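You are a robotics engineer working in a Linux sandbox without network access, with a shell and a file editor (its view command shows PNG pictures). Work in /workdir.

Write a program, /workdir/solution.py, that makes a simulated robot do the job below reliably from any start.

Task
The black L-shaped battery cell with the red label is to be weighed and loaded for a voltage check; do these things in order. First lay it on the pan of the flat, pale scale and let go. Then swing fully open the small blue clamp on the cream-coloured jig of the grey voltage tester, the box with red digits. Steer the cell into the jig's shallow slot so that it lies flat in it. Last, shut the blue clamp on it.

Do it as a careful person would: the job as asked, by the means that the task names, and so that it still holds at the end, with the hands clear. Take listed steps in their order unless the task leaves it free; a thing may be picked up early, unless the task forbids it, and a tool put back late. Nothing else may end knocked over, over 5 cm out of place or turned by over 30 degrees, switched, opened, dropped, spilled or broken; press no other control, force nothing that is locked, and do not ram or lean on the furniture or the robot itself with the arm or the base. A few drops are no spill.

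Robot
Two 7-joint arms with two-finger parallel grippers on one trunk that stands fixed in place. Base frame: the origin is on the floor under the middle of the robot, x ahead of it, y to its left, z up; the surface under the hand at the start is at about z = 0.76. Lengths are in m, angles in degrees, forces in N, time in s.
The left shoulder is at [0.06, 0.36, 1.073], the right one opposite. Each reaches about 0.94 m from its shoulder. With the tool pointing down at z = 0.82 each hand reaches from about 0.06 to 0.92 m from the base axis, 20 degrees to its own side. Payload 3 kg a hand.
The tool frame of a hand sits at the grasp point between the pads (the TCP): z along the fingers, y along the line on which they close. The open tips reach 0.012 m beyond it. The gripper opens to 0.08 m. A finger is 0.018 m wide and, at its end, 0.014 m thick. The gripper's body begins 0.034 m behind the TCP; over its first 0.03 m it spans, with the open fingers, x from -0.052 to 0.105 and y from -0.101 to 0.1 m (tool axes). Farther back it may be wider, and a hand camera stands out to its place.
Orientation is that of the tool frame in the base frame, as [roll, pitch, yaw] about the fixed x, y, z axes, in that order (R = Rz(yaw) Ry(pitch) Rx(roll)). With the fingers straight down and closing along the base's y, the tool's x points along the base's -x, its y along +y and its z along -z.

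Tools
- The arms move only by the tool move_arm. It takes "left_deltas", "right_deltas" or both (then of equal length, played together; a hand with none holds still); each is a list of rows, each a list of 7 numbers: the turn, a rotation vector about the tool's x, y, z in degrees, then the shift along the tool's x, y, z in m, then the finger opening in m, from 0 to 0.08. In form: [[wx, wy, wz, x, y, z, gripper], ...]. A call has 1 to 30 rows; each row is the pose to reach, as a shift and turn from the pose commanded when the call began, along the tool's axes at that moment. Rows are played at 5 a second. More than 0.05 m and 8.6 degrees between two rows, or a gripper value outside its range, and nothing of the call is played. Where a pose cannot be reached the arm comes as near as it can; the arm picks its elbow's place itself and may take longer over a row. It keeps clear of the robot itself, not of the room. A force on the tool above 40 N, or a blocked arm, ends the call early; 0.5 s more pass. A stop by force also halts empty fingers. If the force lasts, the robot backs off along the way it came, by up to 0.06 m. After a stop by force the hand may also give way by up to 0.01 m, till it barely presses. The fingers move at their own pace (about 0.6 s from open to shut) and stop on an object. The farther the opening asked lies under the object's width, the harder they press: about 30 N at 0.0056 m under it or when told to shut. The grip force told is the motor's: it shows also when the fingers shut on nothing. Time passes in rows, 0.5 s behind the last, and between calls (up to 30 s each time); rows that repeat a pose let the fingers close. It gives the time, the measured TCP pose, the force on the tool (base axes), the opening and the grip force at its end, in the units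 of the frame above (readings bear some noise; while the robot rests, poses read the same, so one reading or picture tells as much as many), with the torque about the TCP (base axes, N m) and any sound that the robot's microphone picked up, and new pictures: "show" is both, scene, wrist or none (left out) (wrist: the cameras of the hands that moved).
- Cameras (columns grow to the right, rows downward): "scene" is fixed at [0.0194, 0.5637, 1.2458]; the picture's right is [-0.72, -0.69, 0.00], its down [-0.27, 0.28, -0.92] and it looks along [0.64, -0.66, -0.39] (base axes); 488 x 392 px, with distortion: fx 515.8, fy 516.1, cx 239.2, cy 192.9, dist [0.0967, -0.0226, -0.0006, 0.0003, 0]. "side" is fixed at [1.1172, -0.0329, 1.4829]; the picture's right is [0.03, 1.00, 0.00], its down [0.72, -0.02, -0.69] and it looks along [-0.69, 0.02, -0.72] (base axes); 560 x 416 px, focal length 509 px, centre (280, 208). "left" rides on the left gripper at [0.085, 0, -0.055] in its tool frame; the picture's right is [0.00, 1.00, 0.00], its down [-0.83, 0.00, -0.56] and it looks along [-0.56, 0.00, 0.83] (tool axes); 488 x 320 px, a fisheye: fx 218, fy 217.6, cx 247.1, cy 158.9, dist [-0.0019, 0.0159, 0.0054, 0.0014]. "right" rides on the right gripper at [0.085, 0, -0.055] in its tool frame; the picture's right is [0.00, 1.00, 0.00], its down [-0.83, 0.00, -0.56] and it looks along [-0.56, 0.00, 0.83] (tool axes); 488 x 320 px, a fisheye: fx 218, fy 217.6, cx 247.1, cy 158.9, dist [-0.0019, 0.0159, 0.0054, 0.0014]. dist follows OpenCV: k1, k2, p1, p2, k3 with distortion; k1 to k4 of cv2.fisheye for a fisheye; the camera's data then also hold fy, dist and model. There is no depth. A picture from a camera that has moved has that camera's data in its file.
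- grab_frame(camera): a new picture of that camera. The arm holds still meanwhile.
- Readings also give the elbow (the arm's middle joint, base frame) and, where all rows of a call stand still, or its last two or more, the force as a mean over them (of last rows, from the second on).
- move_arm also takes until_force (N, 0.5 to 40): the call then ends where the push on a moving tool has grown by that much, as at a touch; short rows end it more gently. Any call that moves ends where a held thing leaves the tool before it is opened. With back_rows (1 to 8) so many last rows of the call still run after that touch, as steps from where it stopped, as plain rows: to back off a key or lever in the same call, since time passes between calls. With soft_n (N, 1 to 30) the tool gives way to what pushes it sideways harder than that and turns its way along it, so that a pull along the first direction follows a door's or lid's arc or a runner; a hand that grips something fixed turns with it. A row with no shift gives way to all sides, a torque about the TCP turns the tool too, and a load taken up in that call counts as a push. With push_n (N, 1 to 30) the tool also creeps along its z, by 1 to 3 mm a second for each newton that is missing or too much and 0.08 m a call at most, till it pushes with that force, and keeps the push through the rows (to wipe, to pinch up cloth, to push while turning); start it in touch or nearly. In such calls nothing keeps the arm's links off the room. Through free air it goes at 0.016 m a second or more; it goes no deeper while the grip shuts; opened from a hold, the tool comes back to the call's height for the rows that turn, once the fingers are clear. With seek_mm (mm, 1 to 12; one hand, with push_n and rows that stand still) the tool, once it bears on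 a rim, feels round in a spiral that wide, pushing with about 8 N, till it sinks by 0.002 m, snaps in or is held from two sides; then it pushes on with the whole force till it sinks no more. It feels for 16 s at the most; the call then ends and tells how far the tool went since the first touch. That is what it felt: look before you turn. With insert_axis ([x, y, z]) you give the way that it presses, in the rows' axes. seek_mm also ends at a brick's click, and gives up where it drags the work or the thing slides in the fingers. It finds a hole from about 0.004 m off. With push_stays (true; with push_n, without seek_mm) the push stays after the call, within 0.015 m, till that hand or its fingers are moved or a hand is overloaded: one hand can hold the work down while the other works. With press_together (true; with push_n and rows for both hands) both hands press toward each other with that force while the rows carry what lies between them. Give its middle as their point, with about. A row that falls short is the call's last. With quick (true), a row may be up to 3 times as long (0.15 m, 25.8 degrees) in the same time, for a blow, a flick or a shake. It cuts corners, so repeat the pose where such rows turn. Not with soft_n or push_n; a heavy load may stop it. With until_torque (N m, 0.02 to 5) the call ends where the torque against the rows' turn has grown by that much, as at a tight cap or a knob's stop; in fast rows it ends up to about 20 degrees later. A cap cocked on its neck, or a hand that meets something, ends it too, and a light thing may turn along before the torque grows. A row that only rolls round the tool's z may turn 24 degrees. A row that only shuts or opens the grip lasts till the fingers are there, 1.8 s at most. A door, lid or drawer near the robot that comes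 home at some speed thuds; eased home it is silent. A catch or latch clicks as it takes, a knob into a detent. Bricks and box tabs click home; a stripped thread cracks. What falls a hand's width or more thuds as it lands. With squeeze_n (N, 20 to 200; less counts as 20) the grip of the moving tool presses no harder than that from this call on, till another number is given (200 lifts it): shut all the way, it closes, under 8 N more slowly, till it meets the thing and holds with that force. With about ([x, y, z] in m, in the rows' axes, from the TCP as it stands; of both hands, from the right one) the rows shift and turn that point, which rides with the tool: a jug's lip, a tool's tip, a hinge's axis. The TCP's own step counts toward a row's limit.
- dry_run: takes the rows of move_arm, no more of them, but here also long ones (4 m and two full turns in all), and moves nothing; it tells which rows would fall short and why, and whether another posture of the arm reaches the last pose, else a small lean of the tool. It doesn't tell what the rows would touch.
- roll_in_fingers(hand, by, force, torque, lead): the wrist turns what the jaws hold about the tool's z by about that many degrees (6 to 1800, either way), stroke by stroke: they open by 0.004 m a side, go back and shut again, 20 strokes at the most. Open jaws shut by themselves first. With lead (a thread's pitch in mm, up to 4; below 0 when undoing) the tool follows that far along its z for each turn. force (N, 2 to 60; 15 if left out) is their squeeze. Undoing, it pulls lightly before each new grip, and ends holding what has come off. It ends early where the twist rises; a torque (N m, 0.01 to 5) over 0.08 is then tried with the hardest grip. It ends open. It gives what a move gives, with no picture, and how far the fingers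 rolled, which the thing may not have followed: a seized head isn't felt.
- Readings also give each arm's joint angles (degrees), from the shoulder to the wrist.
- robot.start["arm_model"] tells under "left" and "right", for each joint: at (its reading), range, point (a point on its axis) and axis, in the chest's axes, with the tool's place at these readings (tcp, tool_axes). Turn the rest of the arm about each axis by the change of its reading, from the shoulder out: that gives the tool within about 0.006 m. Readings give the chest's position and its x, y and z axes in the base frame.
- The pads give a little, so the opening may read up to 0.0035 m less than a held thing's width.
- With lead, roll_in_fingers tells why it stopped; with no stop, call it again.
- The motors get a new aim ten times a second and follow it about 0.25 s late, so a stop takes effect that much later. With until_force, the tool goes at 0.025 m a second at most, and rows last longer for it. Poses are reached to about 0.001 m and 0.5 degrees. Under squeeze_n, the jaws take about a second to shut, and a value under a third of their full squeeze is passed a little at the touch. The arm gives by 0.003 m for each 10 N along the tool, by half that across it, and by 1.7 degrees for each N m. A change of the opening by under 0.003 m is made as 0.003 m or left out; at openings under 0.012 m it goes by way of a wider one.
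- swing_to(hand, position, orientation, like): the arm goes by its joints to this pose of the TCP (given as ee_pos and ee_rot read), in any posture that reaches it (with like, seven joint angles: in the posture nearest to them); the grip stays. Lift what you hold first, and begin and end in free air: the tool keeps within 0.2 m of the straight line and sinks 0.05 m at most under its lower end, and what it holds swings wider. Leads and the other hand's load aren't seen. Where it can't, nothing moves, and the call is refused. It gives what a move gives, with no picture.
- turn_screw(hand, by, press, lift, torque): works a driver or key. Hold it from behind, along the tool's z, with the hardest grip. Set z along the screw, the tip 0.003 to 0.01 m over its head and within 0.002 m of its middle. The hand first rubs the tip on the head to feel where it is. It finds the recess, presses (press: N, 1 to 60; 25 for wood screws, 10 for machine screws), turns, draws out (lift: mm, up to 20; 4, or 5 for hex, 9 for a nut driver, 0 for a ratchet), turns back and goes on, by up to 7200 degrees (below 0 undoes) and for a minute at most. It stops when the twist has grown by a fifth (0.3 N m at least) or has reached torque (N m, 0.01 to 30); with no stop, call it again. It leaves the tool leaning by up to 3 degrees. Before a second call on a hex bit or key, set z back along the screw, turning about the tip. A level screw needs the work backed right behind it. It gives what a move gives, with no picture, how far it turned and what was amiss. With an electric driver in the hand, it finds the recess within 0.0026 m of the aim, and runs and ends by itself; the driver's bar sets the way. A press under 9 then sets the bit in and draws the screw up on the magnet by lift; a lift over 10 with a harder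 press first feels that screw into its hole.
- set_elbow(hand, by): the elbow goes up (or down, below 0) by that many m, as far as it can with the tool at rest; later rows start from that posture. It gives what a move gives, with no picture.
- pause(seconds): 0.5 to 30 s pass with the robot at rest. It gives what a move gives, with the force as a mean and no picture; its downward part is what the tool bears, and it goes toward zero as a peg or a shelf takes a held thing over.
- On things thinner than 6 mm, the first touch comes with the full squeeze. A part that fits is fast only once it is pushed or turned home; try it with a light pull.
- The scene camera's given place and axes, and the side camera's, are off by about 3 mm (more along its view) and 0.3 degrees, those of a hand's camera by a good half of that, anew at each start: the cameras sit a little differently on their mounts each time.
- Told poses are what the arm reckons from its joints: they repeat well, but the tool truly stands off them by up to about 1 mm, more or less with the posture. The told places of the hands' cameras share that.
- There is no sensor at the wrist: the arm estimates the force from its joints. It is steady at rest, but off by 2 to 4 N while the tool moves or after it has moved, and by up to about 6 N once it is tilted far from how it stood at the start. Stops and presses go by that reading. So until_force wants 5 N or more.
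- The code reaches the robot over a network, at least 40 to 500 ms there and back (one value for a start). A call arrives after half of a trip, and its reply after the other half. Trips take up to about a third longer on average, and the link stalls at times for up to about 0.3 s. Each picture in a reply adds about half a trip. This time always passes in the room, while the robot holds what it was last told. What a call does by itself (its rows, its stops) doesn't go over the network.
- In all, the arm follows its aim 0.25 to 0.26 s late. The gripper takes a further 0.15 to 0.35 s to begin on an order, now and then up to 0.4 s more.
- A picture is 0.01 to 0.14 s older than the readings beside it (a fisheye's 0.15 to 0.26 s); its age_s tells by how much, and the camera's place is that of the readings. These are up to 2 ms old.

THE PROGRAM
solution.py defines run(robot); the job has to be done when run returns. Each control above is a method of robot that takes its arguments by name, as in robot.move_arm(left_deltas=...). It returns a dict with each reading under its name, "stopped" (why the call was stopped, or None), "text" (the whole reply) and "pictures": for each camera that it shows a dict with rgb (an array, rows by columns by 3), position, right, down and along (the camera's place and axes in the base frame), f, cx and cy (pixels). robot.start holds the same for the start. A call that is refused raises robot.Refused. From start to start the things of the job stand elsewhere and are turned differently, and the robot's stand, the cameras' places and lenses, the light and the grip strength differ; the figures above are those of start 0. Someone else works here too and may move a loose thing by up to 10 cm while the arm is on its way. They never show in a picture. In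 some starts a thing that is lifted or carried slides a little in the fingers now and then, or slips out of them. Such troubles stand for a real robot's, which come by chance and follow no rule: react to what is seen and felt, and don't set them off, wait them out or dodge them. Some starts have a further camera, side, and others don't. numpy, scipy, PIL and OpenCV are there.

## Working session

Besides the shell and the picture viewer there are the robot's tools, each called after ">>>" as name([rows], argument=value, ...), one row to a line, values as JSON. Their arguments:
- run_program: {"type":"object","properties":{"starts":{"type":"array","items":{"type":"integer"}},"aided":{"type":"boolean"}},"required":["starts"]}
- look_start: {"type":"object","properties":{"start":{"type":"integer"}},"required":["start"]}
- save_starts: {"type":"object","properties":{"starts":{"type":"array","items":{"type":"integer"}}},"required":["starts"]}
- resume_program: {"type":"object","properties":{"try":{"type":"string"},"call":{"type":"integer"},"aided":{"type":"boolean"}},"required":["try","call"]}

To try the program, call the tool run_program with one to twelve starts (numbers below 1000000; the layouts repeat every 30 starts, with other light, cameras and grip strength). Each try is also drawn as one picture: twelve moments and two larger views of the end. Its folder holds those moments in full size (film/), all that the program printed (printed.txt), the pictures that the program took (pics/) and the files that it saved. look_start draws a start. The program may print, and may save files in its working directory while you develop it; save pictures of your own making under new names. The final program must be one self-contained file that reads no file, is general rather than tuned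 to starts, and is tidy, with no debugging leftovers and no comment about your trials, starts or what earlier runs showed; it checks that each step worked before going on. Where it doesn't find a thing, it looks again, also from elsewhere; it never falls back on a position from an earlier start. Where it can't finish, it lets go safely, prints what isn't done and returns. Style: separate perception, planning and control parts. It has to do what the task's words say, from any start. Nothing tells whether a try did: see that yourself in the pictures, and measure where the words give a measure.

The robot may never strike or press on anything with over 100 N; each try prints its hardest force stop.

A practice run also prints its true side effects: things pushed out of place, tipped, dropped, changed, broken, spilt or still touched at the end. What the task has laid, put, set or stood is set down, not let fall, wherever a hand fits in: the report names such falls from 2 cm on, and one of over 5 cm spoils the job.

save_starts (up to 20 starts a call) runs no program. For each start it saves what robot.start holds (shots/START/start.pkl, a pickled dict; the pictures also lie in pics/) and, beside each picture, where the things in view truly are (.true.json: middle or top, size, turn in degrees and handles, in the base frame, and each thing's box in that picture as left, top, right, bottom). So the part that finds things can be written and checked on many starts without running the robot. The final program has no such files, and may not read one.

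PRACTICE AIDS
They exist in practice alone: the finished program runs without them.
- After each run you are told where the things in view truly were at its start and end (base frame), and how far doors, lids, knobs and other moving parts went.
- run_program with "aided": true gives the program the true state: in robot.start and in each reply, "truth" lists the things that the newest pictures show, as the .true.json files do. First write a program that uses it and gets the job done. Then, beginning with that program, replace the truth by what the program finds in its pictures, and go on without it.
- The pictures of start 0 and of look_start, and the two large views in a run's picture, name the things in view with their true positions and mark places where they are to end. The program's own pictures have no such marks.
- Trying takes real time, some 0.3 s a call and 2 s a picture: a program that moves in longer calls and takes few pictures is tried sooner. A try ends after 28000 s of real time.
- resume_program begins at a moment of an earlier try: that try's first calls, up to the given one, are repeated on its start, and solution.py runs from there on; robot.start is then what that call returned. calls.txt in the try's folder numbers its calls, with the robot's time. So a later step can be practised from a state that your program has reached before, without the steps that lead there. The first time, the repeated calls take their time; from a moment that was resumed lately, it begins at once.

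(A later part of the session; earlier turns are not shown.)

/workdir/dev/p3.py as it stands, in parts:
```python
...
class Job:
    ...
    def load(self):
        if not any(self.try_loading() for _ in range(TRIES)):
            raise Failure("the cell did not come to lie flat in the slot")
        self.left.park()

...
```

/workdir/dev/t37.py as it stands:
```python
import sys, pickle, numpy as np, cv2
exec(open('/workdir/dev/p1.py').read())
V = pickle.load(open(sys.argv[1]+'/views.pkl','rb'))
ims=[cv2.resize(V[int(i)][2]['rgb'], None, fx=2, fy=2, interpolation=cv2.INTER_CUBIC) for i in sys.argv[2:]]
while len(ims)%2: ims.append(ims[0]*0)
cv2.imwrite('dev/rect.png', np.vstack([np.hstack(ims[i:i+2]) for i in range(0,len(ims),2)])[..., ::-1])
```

```bash
cd /workdir && python3 dev/summ.py runs/024_* | sed 's/ swing//g'; grep -v "^< track\|measure_mount" runs/024_start58/log.txt | cut -c1-200 | sed -n 18,75p
```

```text
024_start58 SURVEY g0 pick- g0 pick+ low0.58 pan+ cl-2.0 cl61.0 g0 pick+ line3 low0.61 slot+ cl61.0 <['heard: click']> cl-1.0
024_start60 SURVEY g0 pick+ low0.41 pan+ cl2.0 cl62.0 g0 pick+ line2 low1.15 slot+ cl62.0 <['heard: click']> cl0.0
024_start61 SURVEY g0 pick+ low0.82 pan+ cl0.0 cl62.0 g0 pick+ SLIP giveback refind g0 pick+ line2 low0.75 slot+ cl62.0 <['heard: click']> cl0.0
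024_start62 SURVEY g0 pick- g0 pick+ low0.40 pan+ cl0.0 cl61.0 g0 pick+ line6 low0.50 slot+ cl61.0 <['heard: click']> cl0.0
024_start64 SURVEY g1 pick+ aside low-0.1 g0 pick+ low0.37 pan+ cl2.0 cl62.0 g0 pick+ line3 low0.83 slot+ cl62.0 <['heard: click']> cl0.0
024_start66 SURVEY g0 pick+ low0.44 pan+ cl0.0 cl61.0 g0 pick+ SLIP giveback refind g0 pick+ line8- aside lowNONE giveback refind g0 pick+ line5 low1.00 slot+ cl61.0 cl0.0
024_start67 SURVEY g0 pick+ low0.50 pan+ cl1.0 cl62.0 g0 pick+ line4 low0.67 slot+ cl62.0 <['heard: click']> cl0.0
024_start68 SURVEY g0 pick+ low0.19 pan+ cl0.0 cl61.0 g0 pick- g2 pick+ aside low-0.4 g0 pick+ line2 low0.86 slot+ cl62.0 <['heard: click']> cl0.0
024_start69 SURVEY g0 pick+ SLIP giveback refind g0 pick+ SLIP giveback refind g0 SLIP giveback pick- refind g0 pick+ low0.57 pan+ cl3.0 cl62.0 g0 pick+ line2 low0.38 slot+ cl62.0 <['heard: click']> cl0.0
024_start70 SURVEY g0 pick+ low0.41 pan+ cl1.0 cl62.0 g0 pick- g1 pick+ aside low0.06 g0 pick+ line3 low0.93 slot+ cl62.0 <['heard: click']> cl0.0
024_start71 SURVEY g0 SLIP giveback pick- refind g0 pick+ SLIP giveback refind g0 pick- g0 pick+ low0.71 pan+ cl1.0 cl61.0 g0 pick+ line2 low0.47 slot+ cl62.0 <['heard: click']> cl-1.0
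024_start72 SURVEY g0 pick+ low0.68 pan+ cl1.0 cl61.0 g0 pick+ line3 low0.92 slot+ cl61.0 <['heard: click']> cl1.0
< find scale 18 -> [698.0 173.8 777.7 y-0.3 t0.0] (1.5s)
< find jig 17.6 -> [646.6 -180.6 778.4 y0.0 t0.0] (2.2s)
< find cell 18 -> [448.2 -141.4 777.8 y35.4 t0.0] (4.1s)
< find cell 0 -> [453.0 -138.2 759.8 y35.1 t0.0] (4.1s)
< find_cell [698.0 173.8 777.7 y-0.3 t0.0] [646.6 -180.6 778.4 y0.0 t0.0] -> [453.0 -138.2 759.8 y35.1 t0.0] (8.2s)
< survey -> None (12.6s)
> try_weighing
> pick
< choose_grip [453.0 -138.2 759.8 y35.1 t0.0] -> 0
   #17 t43.3 l n11 g0.046  [ 452.  -153.6  999.7] [ 180.     0.4 -144.9] F [ 1.7  0.8 -1.1] op 0.046 0.2 q [ 38  21  17 101  -8  58  92]  
   #18 t45.0 l n5 g0.046  [ 452.1 -154.6  852.5] [ 179.9   -0.4 -145. ] F [ 0.   1.2 -0.3] op 0.046 0.0 q [ 40  34  14 105 -11  42  95]  
   #19 look left v4 [452.1 -154.5 852.4 y35.0 t0.4]
   #20 t47.7 l n3 g0.046  [ 454.6 -154.2  797.5] [-179.7    0.  -145.5] F [ 1.   0.3 -0.3] op 0.046 0.1 q [ 41  40  12 104 -13  37  95]  
   #21 look left v5 [454.7 -154.2 797.7 y34.5 t0.3]
< pick -> False (1.2s)
> pick
< choose_grip [435.6 -199.2 759.8 y31.8 t0.0] -> 0
   #22 t51.4 l n7 g0.046  [ 453.9 -154.1 1000. ] [-179.7    0.  -145.5] F [-0.9  1.5 -0.2] op 0.046 0.2 q [ 39  22  16 101  -7  58  91]  
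   #23 t52.7 l n3 g0.046  [ 433.9 -214.9  999. ] [-180.     0.1 -148.2] F [ 0.1  0.4 -0.5] op 0.046 0.0 q [44 29 16 90 -9 62 94]  
   #24 t54.4 l n5 g0.046  [ 434.  -214.4  851.8] [-180.     0.1 -148.2] F [-0.5  1.1  2.4] op 0.046 0.0 q [ 45  40  14  95 -12  47  96]  
   #25 look left v6 [434.0 -214.4 852.0 y31.8 t0.1]
   #26 t57.1 l n3 g0.046  [ 434.7 -215.6  798. ] [ 179.8    0.  -148.2] F [0.6 1.5 0.7] op 0.046 0.1 q [ 46  46  12  93 -13  43  96]  
   #27 look left v7 [434.7 -215.6 798.2 y31.8 t0.1]
   #28 t59.6 l n2 g0.046  [ 434.6 -215.7  796.1] [ 179.8    0.  -148.2] F [0.7 0.9 0.7] op 0.046 0.1 q [ 46  46  12  93 -13  42  96]  
   #29 t63.5 l n19 g0.046 {'until_force': 6} [ 434.3 -216.   772.4] [-180.    -0.2 -147.9] F [ 1.8 -0.1  2.4] op 0.046 0.1 q [ 47  49  12  92 -13  40  97] row 16 (left hand): F changed by as much as  
   #30 t64.6 l n2 g0.046  [ 434.3 -216.   772.4] [-179.9   -0.2 -147.9] F [ 1.9 -0.2  2.2] op 0.046 0.1 q [ 47  49  12  92 -13  40  97]  
   #31 t66.8 l n5 g0.0 {'squeeze_n': 25} [ 434.3 -216.   772.4] [-180.    -0.2 -147.9] F [1.9 0.4 2. ] op 0.0351 22.7 q [ 47  49  12  92 -13  40  97]  
   #32 t68.3 l n4 g0.0  [ 433.9 -215.7  804.3] [-179.9   -0.2 -147.9] F [-0.7  0.2 -0.3] op 0.0351 22.8 q [ 46  45  12  93 -12  43  96]  
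   #33 look left v8 [434.0 -215.8 804.3 y32.1 t0.2]
< pick -> True (1.6s)
   #34 t74.3 l n19 g0.0  [441.6 -95.6 803.9] [-180.    -0.3   90.2] F [-0.7  0.8 -0.1] op 0.0351 22.7 q [ 16  39  34 115 -36  37 -16]  
   #35 t75.8 l n4 g0.0  [453.9  -3.4 804.4] [-180.    -0.3   89.7] F [1.9 0.2 0.4] op 0.0351 22.6 q [  5  32  35 127 -36  31 -23]  
   #36 t77.2 l n4 g0.0  [457.7  92.6 804.3] [-180.    -0.3   89.7] F [ 1.1 -0.1 -0.7] op 0.0351 22.4 q [ -6  24  35 139 -35  25 -31]  
   #37 t78.7 l n4 g0.0  [494.2 184.1 803.8] [-180.    -0.3   89.7] F [ 0.7  0.9 -0.4] op 0.0351 22.7 q [-16  23  33 141 -34  23 -44]  
   #38 t80.7 l n7 g0.0  [702.9 184.3 804.1] [180.   -0.3  89.6] F [ 0.5 -0.2 -0.3] op 0.0351 22.5 q [-12  47  30  98 -32  45 -56]  
   #39 look left v9 [702.7 184.3 804.2 y-90.3 t0.3]
   #40 t85.4 l n15 g0.0 {'until_force': 6} [705.  184.4 790.3] [180.   -0.3  90.2] F [-0.1  1.   1.3] op 0.0351 22.7 q [-11  49  30  96 -33  44 -55] row 12 (left hand): F changed by as much as  
< lower [717.7 174.9 777.5 y-90.1 t0.0] -> 0.5812683430567178 (0.0s)
   #41 t87.5 l n5 g0.046  [705.  184.4 790.3] [180.   -0.3  90.2] F [-0.1  0.6  1.2] op 0.046 0.0 q [-11  49  30  96 -33  44 -55]  
   #42 t89.0 l n4 g0.046  [705.3 184.7 860.4] [180.   -0.3  90.2] F [ 0.1 -0.8 -1. ] op 0.046 0.0 q [-13  41  33  98 -29  49 -58]  
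   #43 look left v10 [705.3 184.6 860.2 y-89.8 t0.3]
< lies_on_pan [716.8 175.0 778.2 y-90.1 t0.0] [699.3 175.4 777.6 y-0.1 t0.2] -> True (0.0s)
< try_weighing -> True (4.0s)
   #44 t92.1 l n5 g0.046  [ 704.7  185.  1000.6] [180.   -0.3  90.2] F [-1.5  1.3 -1.1] op 0.046 0.1 q [-16  30  38  95 -20  63 -62]  
   #45 t95.7 r n14 g0.08  [ 632.8 -198.3 1000.5] [ 180.     0.  -179.5] F [-0.1 -1.3  1.6] op 0.08 0.0 q [-13  14  31 113  -9  55  21]  
   #46 t96.7 r n2 g0.08  [ 636.  -200.9  999.6] [ 179.9    0.  -180. ] F [-1.3 -0.4  1.4] op 0.08 0.1 q [-16  15  33 113 -10  55  22]  
   #47 t98.0 r n3 g0.08  [ 636.4 -201.  1060.9] [ 179.9    0.1 -180. ] F [-0.5 -0.6  1. ] op 0.08 0.1 q [-16  11  34 108  -7  63  20]  
   #48 t99.8 r SWING [ 15.   9.   0. 108.   0.  63.  15.] [ 636.3 -200.8 1060.6] q [ 15   9   1 108   0  62  15] 
   #49 t101.6 r n6 g0.08  [ 637.1 -201.5  878.8] [ 179.8    0.  -180. ] F [-0.2  0.8  2.1] op 0.08 0.1 q [ 14  24   1 117   0  40  16]  
   #50 look right v11 [637.0 -201.5 879.0 y0.0 t0.2]
< measure_clamp [648.7 -180.5 777.7 y0.0 t0.1] -> -2.0 (0.0s)
> swing_clamp
   #51 t104.1 r n3 g0.04  [ 685.8 -211.1  863.7] [-179.7   -0.1 -180. ] F [-0.4 -2.4  1.8] op 0.0399 0.1 q [ 13  32   0 106  -1  43  14]  
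   #52 t105.1 r n2 g0.04  [ 685.6 -211.2  841. ] [ 179.9    0.3 -180. ] F [ 0.  -0.2  1.5] op 0.0399 0.1 q [ 13  34   0 106   0  40  14]  
   #53 t108.8 r n15 g0.04 {'until_force': 6} [ 685.8 -211.7  817.9] [ 179.9    0.3 -180. ] F [ 0.1 -0.9  2.8] op 0.0399 0.0 q [ 13  36   0 106   0  37  14]  
   #54 t111.5 r n5 g0.0 {'squeeze_n': 20} [ 686.  -210.9  818.1] [ 180.    -0.2 -179.9] F [0.7 3.6 2.4] op 0.0178 17.1 q [ 13  37   0 105   0  38  14]  
   #55 t114.5 r n12 g0.0  [ 726.8 -210.7  837.4] [ 179.9   -0.3 -179.9] F [-18.    2.8   7.8] op 0.0178 17.5 q [12 40  1 95  0 45 13]  
   #56 t117.2 r n5 g0.04  [ 726.7 -210.7  837.4] [ 179.9   -0.3 -179.9] F [-0.8  0.9  2.2] op 0.0399 0.1 q [12 40  1 95  0 45 13]  
```

View /workdir/runs/024_start58/film.png

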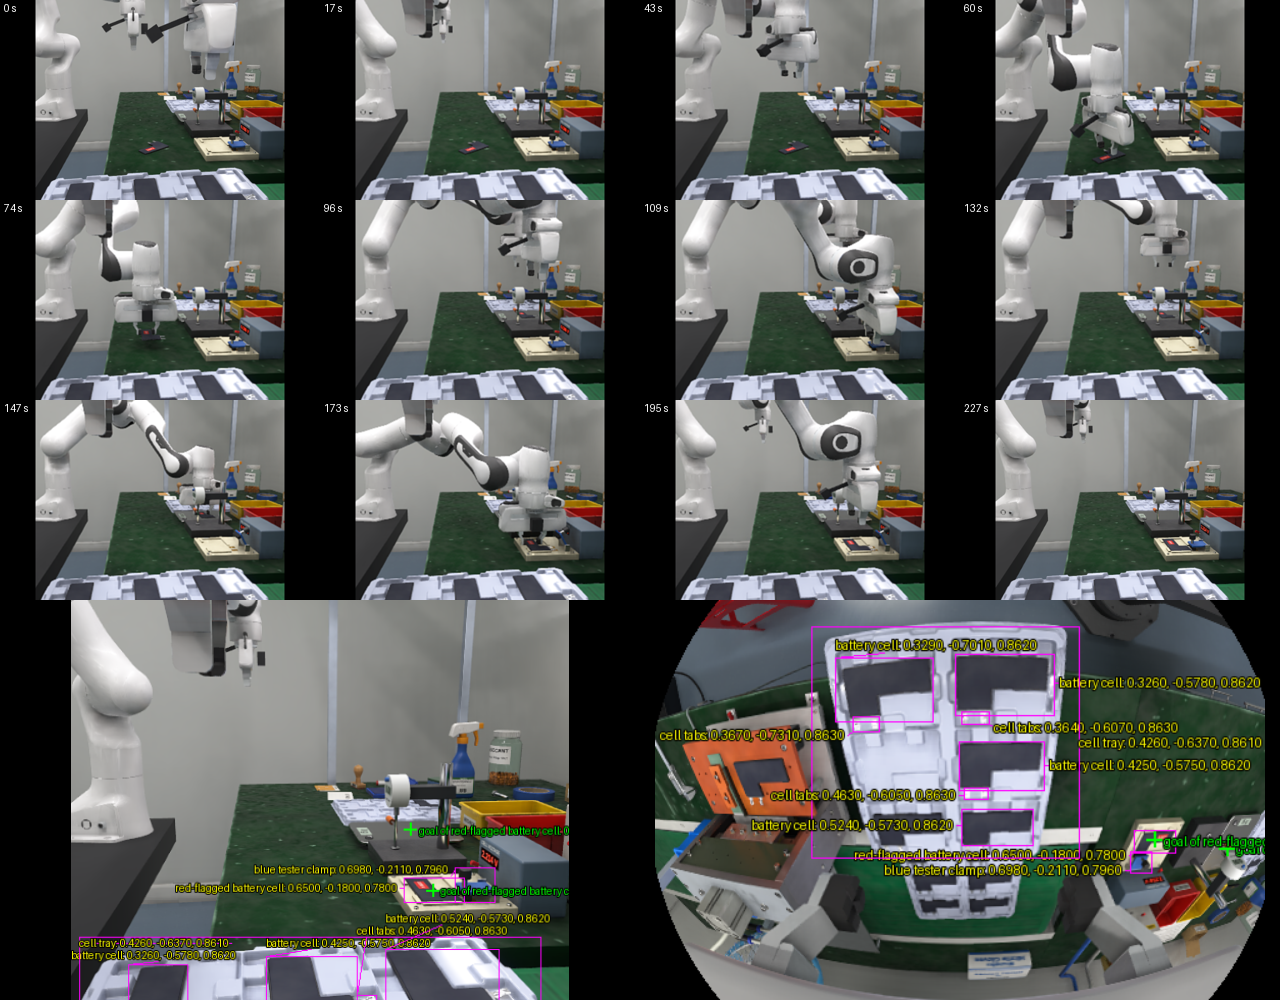

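```bash
cd /workdir && ls shots/28 shots/28/pics 2>/dev/null; python3 - <<'EOF'
import json,glob
seen={}
for f in glob.glob('shots/28/**/*.true.json',recursive=True)+glob.glob('pics/*28*.true.json'):
    d=json.load(open(f)); 
    L=d if isinstance(d,list) else d.get('things',d)
    for t in L:
        if 'tabs' in t['name'] or 'battery' in t['name']:
            seen[(t['name'],tuple(t['centre']))]={k:v for k,v in t.items() if k not in('name','centre','box')}
for k in sorted(seen): print(k,str(seen[k])[:170])
EOF
grep " look " runs/024_start58/log.txt; python3 dev/t37.py runs/024_start58 4 7 10 14
```

```text
shots/28:
pics
start.pkl

shots/28/pics:
000_left.json
000_left.png
000_left.true.json
000_right.json
000_right.png
000_right.true.json
000_scene.json
000_scene.png
000_scene.true.json
000_side.json
000_side.png
000_side.true.json
('battery cell', (0.327, -0.577, 0.862)) {'size': [0.098, 0.061, 0.004], 'yaw': -88.0, 'tilt': 0, 'foot_top_z': [0.86, 0.864]}
('battery cell', (0.425, -0.575, 0.862)) {'size': [0.098, 0.061, 0.004], 'yaw': -88.0, 'tilt': 0, 'foot_top_z': [0.86, 0.864]}
('battery cell', (0.524, -0.573, 0.862)) {'size': [0.098, 0.061, 0.004], 'yaw': -89.0, 'tilt': 0, 'foot_top_z': [0.86, 0.864]}
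('cell tabs', (0.459, -0.09, 0.762)) {'moves': 'turns', 'axis': [0.82, 0.57, 0.0], 'pivot': [0.438, -0.113, 0.762], 'now': -0.0, 'shut_open': [0.0, 20.0]}
('cell tabs', (0.463, -0.605, 0.863)) {'moves': 'turns', 'axis': [0.03, -1.0, 0.0], 'pivot': [0.456, -0.574, 0.862], 'now': 17.4, 'shut_open': [0.0, 20.0]}
('cell tabs', (0.562, -0.603, 0.863)) {'moves': 'turns', 'axis': [0.02, -1.0, 0.0], 'pivot': [0.555, -0.572, 0.862], 'now': 17.4, 'shut_open': [0.0, 20.0]}
('red-flagged battery cell', (0.455, -0.138, 0.762)) {'size': [0.098, 0.061, 0.004], 'yaw': 35.0, 'tilt': 0, 'foot_top_z': [0.76, 0.764]}
   #4 look right v0 [449.8 -200.2 1079.9 y0.1 t20.2]
   #6 look right v1 [479.8 -200.0 1080.5 y0.1 t3.1]
   #14 look left v2 [449.4 199.3 1079.9 y0.3 t19.8]
   #16 look left v3 [480.7 199.8 1079.8 y-0.2 t2.7]
   #19 look left v4 [452.1 -154.5 852.4 y35.0 t0.4]
   #21 look left v5 [454.7 -154.2 797.7 y34.5 t0.3]
   #25 look left v6 [434.0 -214.4 852.0 y31.8 t0.1]
   #27 look left v7 [434.7 -215.6 798.2 y31.8 t0.1]
   #33 look left v8 [434.0 -215.8 804.3 y32.1 t0.2]
   #39 look left v9 [702.7 184.3 804.2 y-90.3 t0.3]
   #43 look left v10 [705.3 184.6 860.2 y-89.8 t0.3]
   #50 look right v11 [637.0 -201.5 879.0 y0.0 t0.2]
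   #62 look right v12 [638.7 -200.5 877.7 y0.1 t0.4]
   #69 look left v13 [704.2 183.8 869.9 y-89.9 t0.2]
   #71 look left v14 [705.4 185.1 815.4 y-89.9 t0.2]
   #77 look left v15 [704.4 184.6 803.7 y-89.9 t0.1]
   #84 look left v16 [637.5 -170.6 804.6 y-89.9 t0.5]
   #85 look left v17 [637.5 -170.6 804.6 y-89.9 t0.5]
   #87 look left v18 [637.8 -169.3 796.6 y-90.4 t2.8]
   #89 look left v19 [637.4 -170.3 797.0 y-89.9 t0.5]
   #93 look left v20 [636.7 -170.6 860.6 y-89.9 t0.4]
   #102 look right v21 [639.4 -199.3 878.1 y-0.2 t0.1]
   #114 look right v22 [638.2 -201.0 877.2 y0.0 t0.4]
```

View /workdir/dev/rect.png

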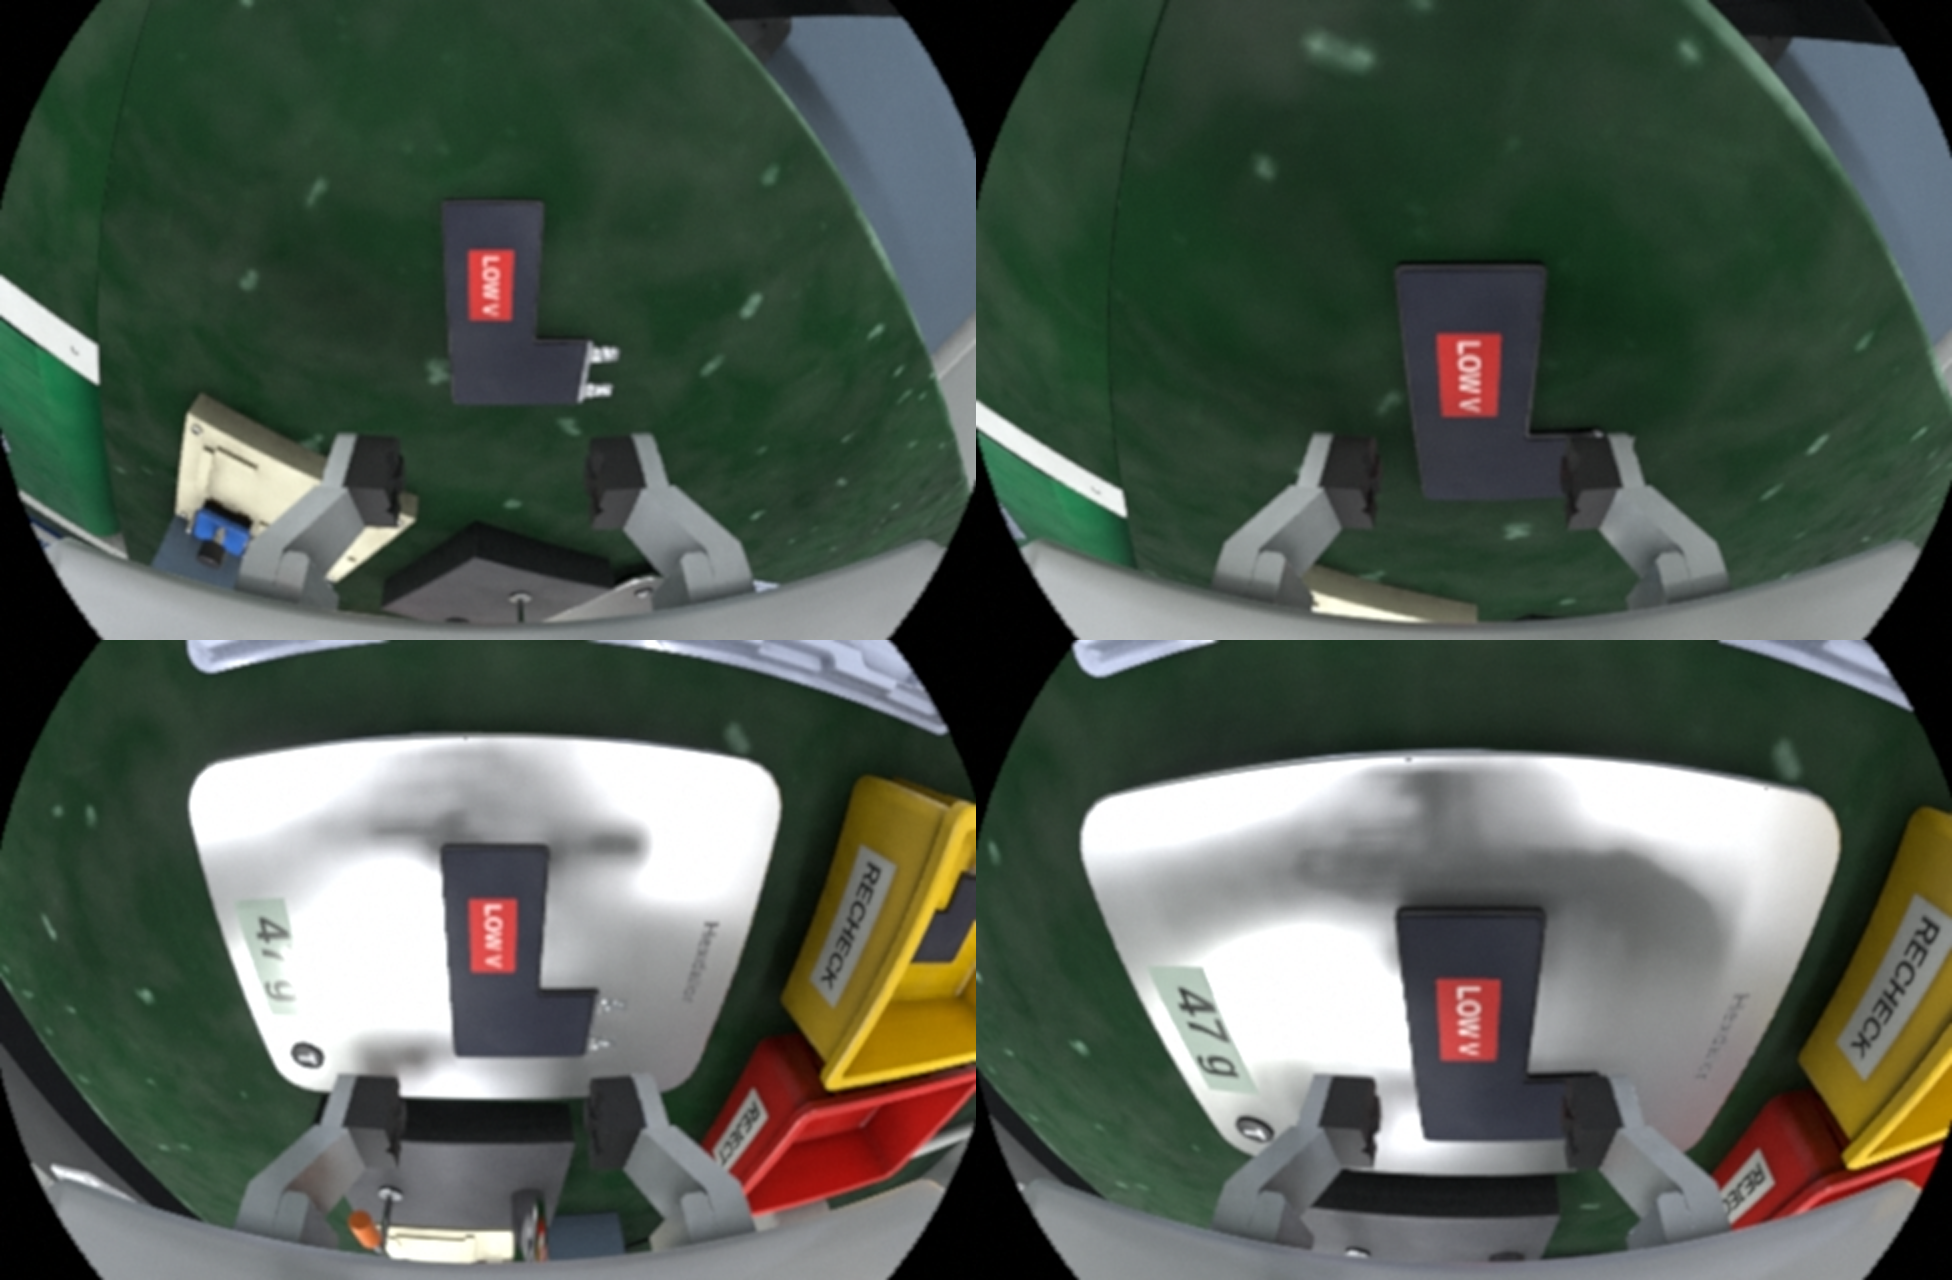

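```bash
cd /workdir && grep -v "measure_mount" runs/024_start58/log.txt | cut -c1-210 | sed -n '/look left v16/,/look right v22/p' | grep -v "^< track held"; python3 - <<'EOF'
import pickle,cv2,numpy as np
ims=[]
for run,ids in (('runs/024_start58',(20,21)),('runs/024_start60',None)):
    V=pickle.load(open(run+'/views.pkl','rb'))
    if ids is None: ids=(len(V)-3,len(V)-2)
    row=[]
    for i in ids:
        im=V[i][2]['rgb']; row.append(cv2.resize(im[60:250,150:390],None,fx=3.5,fy=3.5,interpolation=cv2.INTER_CUBIC))
    ims.append(np.hstack(row))
cv2.imwrite('dev/rect.png',np.vstack(ims)[...,::-1])
EOF
```

```text
   #84 look left v16 [637.5 -170.6 804.6 y-89.9 t0.5]
< track_held_cell [9.4 11.6 -12.4 y0.0 t0.4] -> [649.7 -180.9 793.8 y-89.4 t3.4] (0.8s)
> line_up
   #85 look left v17 [637.5 -170.6 804.6 y-89.9 t0.5]
< track_held_cell [10.2 12.1 -10.9 y0.5 t2.9] -> [649.7 -180.9 793.8 y-89.4 t3.4] (0.8s)
< track jig [648.8 -180.2 777.5 y-0.0 t0.0] -> [649.3 -179.6 778.0 y-0.0 t0.5] (0.2s)
   #86 t165.7 l n2 g0.0  [ 637.8 -169.4  796.8] [179.7  -2.8  89.6] F [-1.4  0.9  0.6] op 0.0351 22.4 q [ 30  71  26  49 -30  67 -38]  
   #87 look left v18 [637.8 -169.3 796.6 y-90.4 t2.8]
< track_held_cell [10.2 12.2 -10.8 y0.5 t2.9] -> [649.0 -178.1 783.8 y-90.6 t3.2] (0.5s)
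< track jig [649.3 -179.6 778.0 y-0.0 t0.0] -> [648.9 -179.7 777.7 y-0.1 t0.3] (0.2s)
   #88 t168.3 l n2 g0.0  [ 637.6 -170.1  797.2] [180.    0.5  90.1] F [ 0.2 -0.3  0.4] op 0.0351 22.5 q [ 28  69  28  54 -29  62 -37]  
   #89 look left v19 [637.4 -170.3 797.0 y-89.9 t0.5]
< track_held_cell [9.4 11.2 -12.5 y-0.2 t0.5] -> [649.1 -179.7 784.9 y-90.0 t0.2] (0.6s)
< track jig [648.9 -179.7 777.7 y-0.1 t0.0] -> [648.8 -179.6 777.8 y0.0 t0.7] (0.2s)
< line_up -> True (2.4s)
   #90 t173.1 l n12 g0.0 {'until_force': 6} [ 637.5 -170.9  790.5] [180.    0.4  90.1] F [-0.1  0.2 -0.2] op 0.0351 22.3 q [ 28  70  27  53 -29  62 -37] row 12 (left hand): F changed by as much as  
< lower [648.8 -179.6 777.8 y-90.0 t0.0] -> 0.6161548498752056 (0.0s)
   #91 t175.2 l n5 g0.046  [ 637.5 -170.9  790.5] [180.    0.4  90.1] F [ 0.   0.1 -0.5] op 0.046 0.1 q [ 28  70  27  53 -29  62 -37]  
   #92 t176.7 l n4 g0.046  [ 636.5 -170.7  860.4] [180.    0.4  90.1] F [2.2 0.8 1.1] op 0.046 0.0 q [ 27  63  28  56 -27  66 -37]  
   #93 look left v20 [636.7 -170.6 860.6 y-89.9 t0.4]
< track seated [648.8 -179.6 777.8 y-90.0 t0.0] -> [649.0 -179.5 779.1 y-90.2 t0.6] (0.1s)
< confirm jig [648.8 -179.6 777.8 y0.0 t0.0] -> [649.1 -179.4 778.5 y-0.2 t0.3] (0.0s)
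< lies_in_slot [649.0 -179.5 779.1 y-90.2 t0.6] [649.1 -179.4 778.5 y-0.2 t0.3] -> True (0.0s)
< try_loading -> True (4.7s)
   #94 t179.3 l n5 g0.08  [ 635.5 -170.7  999.9] [179.8   0.4  90.1] F [-0.1  1.  -0.8] op 0.08 0.0 q [ 29  56  30  48 -24  80 -39]  
   #95 t184.6 l n23 g0.08  [ 360.6  620.5 1101.4] [-179.8    0.  -179.8] F [-0.1 -1.  -0.8] op 0.08 0.0 q [-36 -28  -4 142  -2  66 -39]  
   #96 t185.7 l n2 g0.08  [ 360.8  619.  1099.8] [179.6   0.  179.6] F [ 0.5 -0.4  0.3] op 0.08 0.1 q [-36 -28  -4 142  -2  65 -39]  
   #97 t186.7 l n2 g0.08  [ 359.9  620.2 1099.4] [-179.9    0.  -179.9] F [ 0.4 -0.1  0.9] op 0.08 0.1 q [-36 -28  -4 142  -2  66 -39]  
   #98 t190.3 r n14 g0.08  [ 638.1 -199.7  999.7] [-179.9   -0.1  179.9] F [-0.5 -0.6  0.9] op 0.0798 0.0 q [-16  15  33 112 -10  55  22]  
   #99 t191.6 r n3 g0.08  [ 638.2 -199.5 1060. ] [-179.9    0.   179.9] F [-0.4 -1.3  2.7] op 0.0798 0.0 q [-16  11  34 108  -7  63  20]  
   #100 t193.4 r SWING [ 16.   9.   0. 108.   0.  63.  16.] [ 638.3 -199.3 1059.8] q [ 16  10   0 108   0  63  16] 
   #101 t195.4 r n6 g0.08  [ 639.4 -199.3  877.7] [179.9   0.1 179.8] F [-0.5 -1.6  1.7] op 0.0798 0.1 q [ 15  24   0 116   0  40  16]  
   #102 look right v21 [639.4 -199.3 878.1 y-0.2 t0.1]
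< track jig [648.8 -179.6 777.8 y0.0 t0.0] -> [648.8 -180.2 777.5 y0.0 t0.1] (0.2s)
< measure_clamp [648.8 -180.2 777.5 y0.0 t0.1] -> 61.0 (0.0s)
< track seated [648.8 -180.2 777.5 y-90.0 t0.0] -> [649.0 -180.1 777.7 y-90.5 t0.8] (0.1s)
> swing_clamp
   #103 t198.1 r n4 g0.04  [ 728.1 -210.3  880.8] [-179.9    0.2 -179.6] F [-0.6 -1.1  1. ] op 0.0447 0.1 q [13 36  0 95  0 48 12]  
   #104 t199.2 r n2 g0.04  [ 727.9 -211.2  858.5] [179.6   0.  179.9] F [0.8 0.6 1.4] op 0.0399 0.2 q [13 38  0 95  1 46 12]  
   #105 t202.8 r n15 g0.04 {'until_force': 6} [ 727.7 -211.1  836.2] [-179.9    0.   179.9] F [0.  0.4 2.3] op 0.0399 0.1 q [13 41  0 95  0 45 12]  
   #106 t205.5 r n5 g0.0 {'squeeze_n': 20} [ 727.6 -210.7  836.3] [-179.9    0.1  180. ] F [1.9 2.7 2.4] op 0.0178 17.2 q [13 41  0 95  0 44 13]  
   #107 t208.5 r n12 g0.0  [ 687.5 -210.9  817.2] [180.    0.3 180. ] F [11.8  4.7  2.9] op 0.0178 18.0 q [ 14  37   0 106   0  38  13]  ['heard: click']
   #108 t211.0 r n5 g0.04  [ 687.6 -210.8  817.3] [180.    0.3 180. ] F [1.3 0.  2.9] op 0.0399 0.0 q [ 14  37   0 105   0  38  13]  
   #109 t212.4 r n4 g0.04  [ 684.9 -211.9  885.8] [179.9  -0.2 180. ] F [-1.1 -1.3  1.5] op 0.0399 0.0 q [ 13  29   0 106   0  45  13]  
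   #110 t213.5 r n2 g0.04  [ 687.8 -211.1  887.6] [180.    0.3 180. ] F [-0.5 -1.6  2.4] op 0.0399 0.1 q [ 14  29   0 106   0  45  13]  
< swing_clamp 61.0 0 -> None (0.0s)
   #111 t214.9 r n4 g0.08  [ 687.4 -210.3 1000.8] [180.    0.3 180. ] F [ 0.9 -1.1  1.9] op 0.0798 0.0 q [ 14  20   0 102   0  58  13]  
   #112 t216.2 r n3 g0.08  [ 639.  -200.2  999.6] [180.    0.3 180. ] F [ 0.6 -1.3  2.6] op 0.0798 0.2 q [ 15  13   1 113   0  54  16]  
   #113 t217.8 r n5 g0.08  [ 638.2 -201.   877. ] [-179.6   -0.2  180. ] F [-1.3  0.   3.2] op 0.0798 0.1 q [ 15  24   1 116  -1  40  16]  
   #114 look right v22 [638.2 -201.0 877.2 y0.0 t0.4]
```

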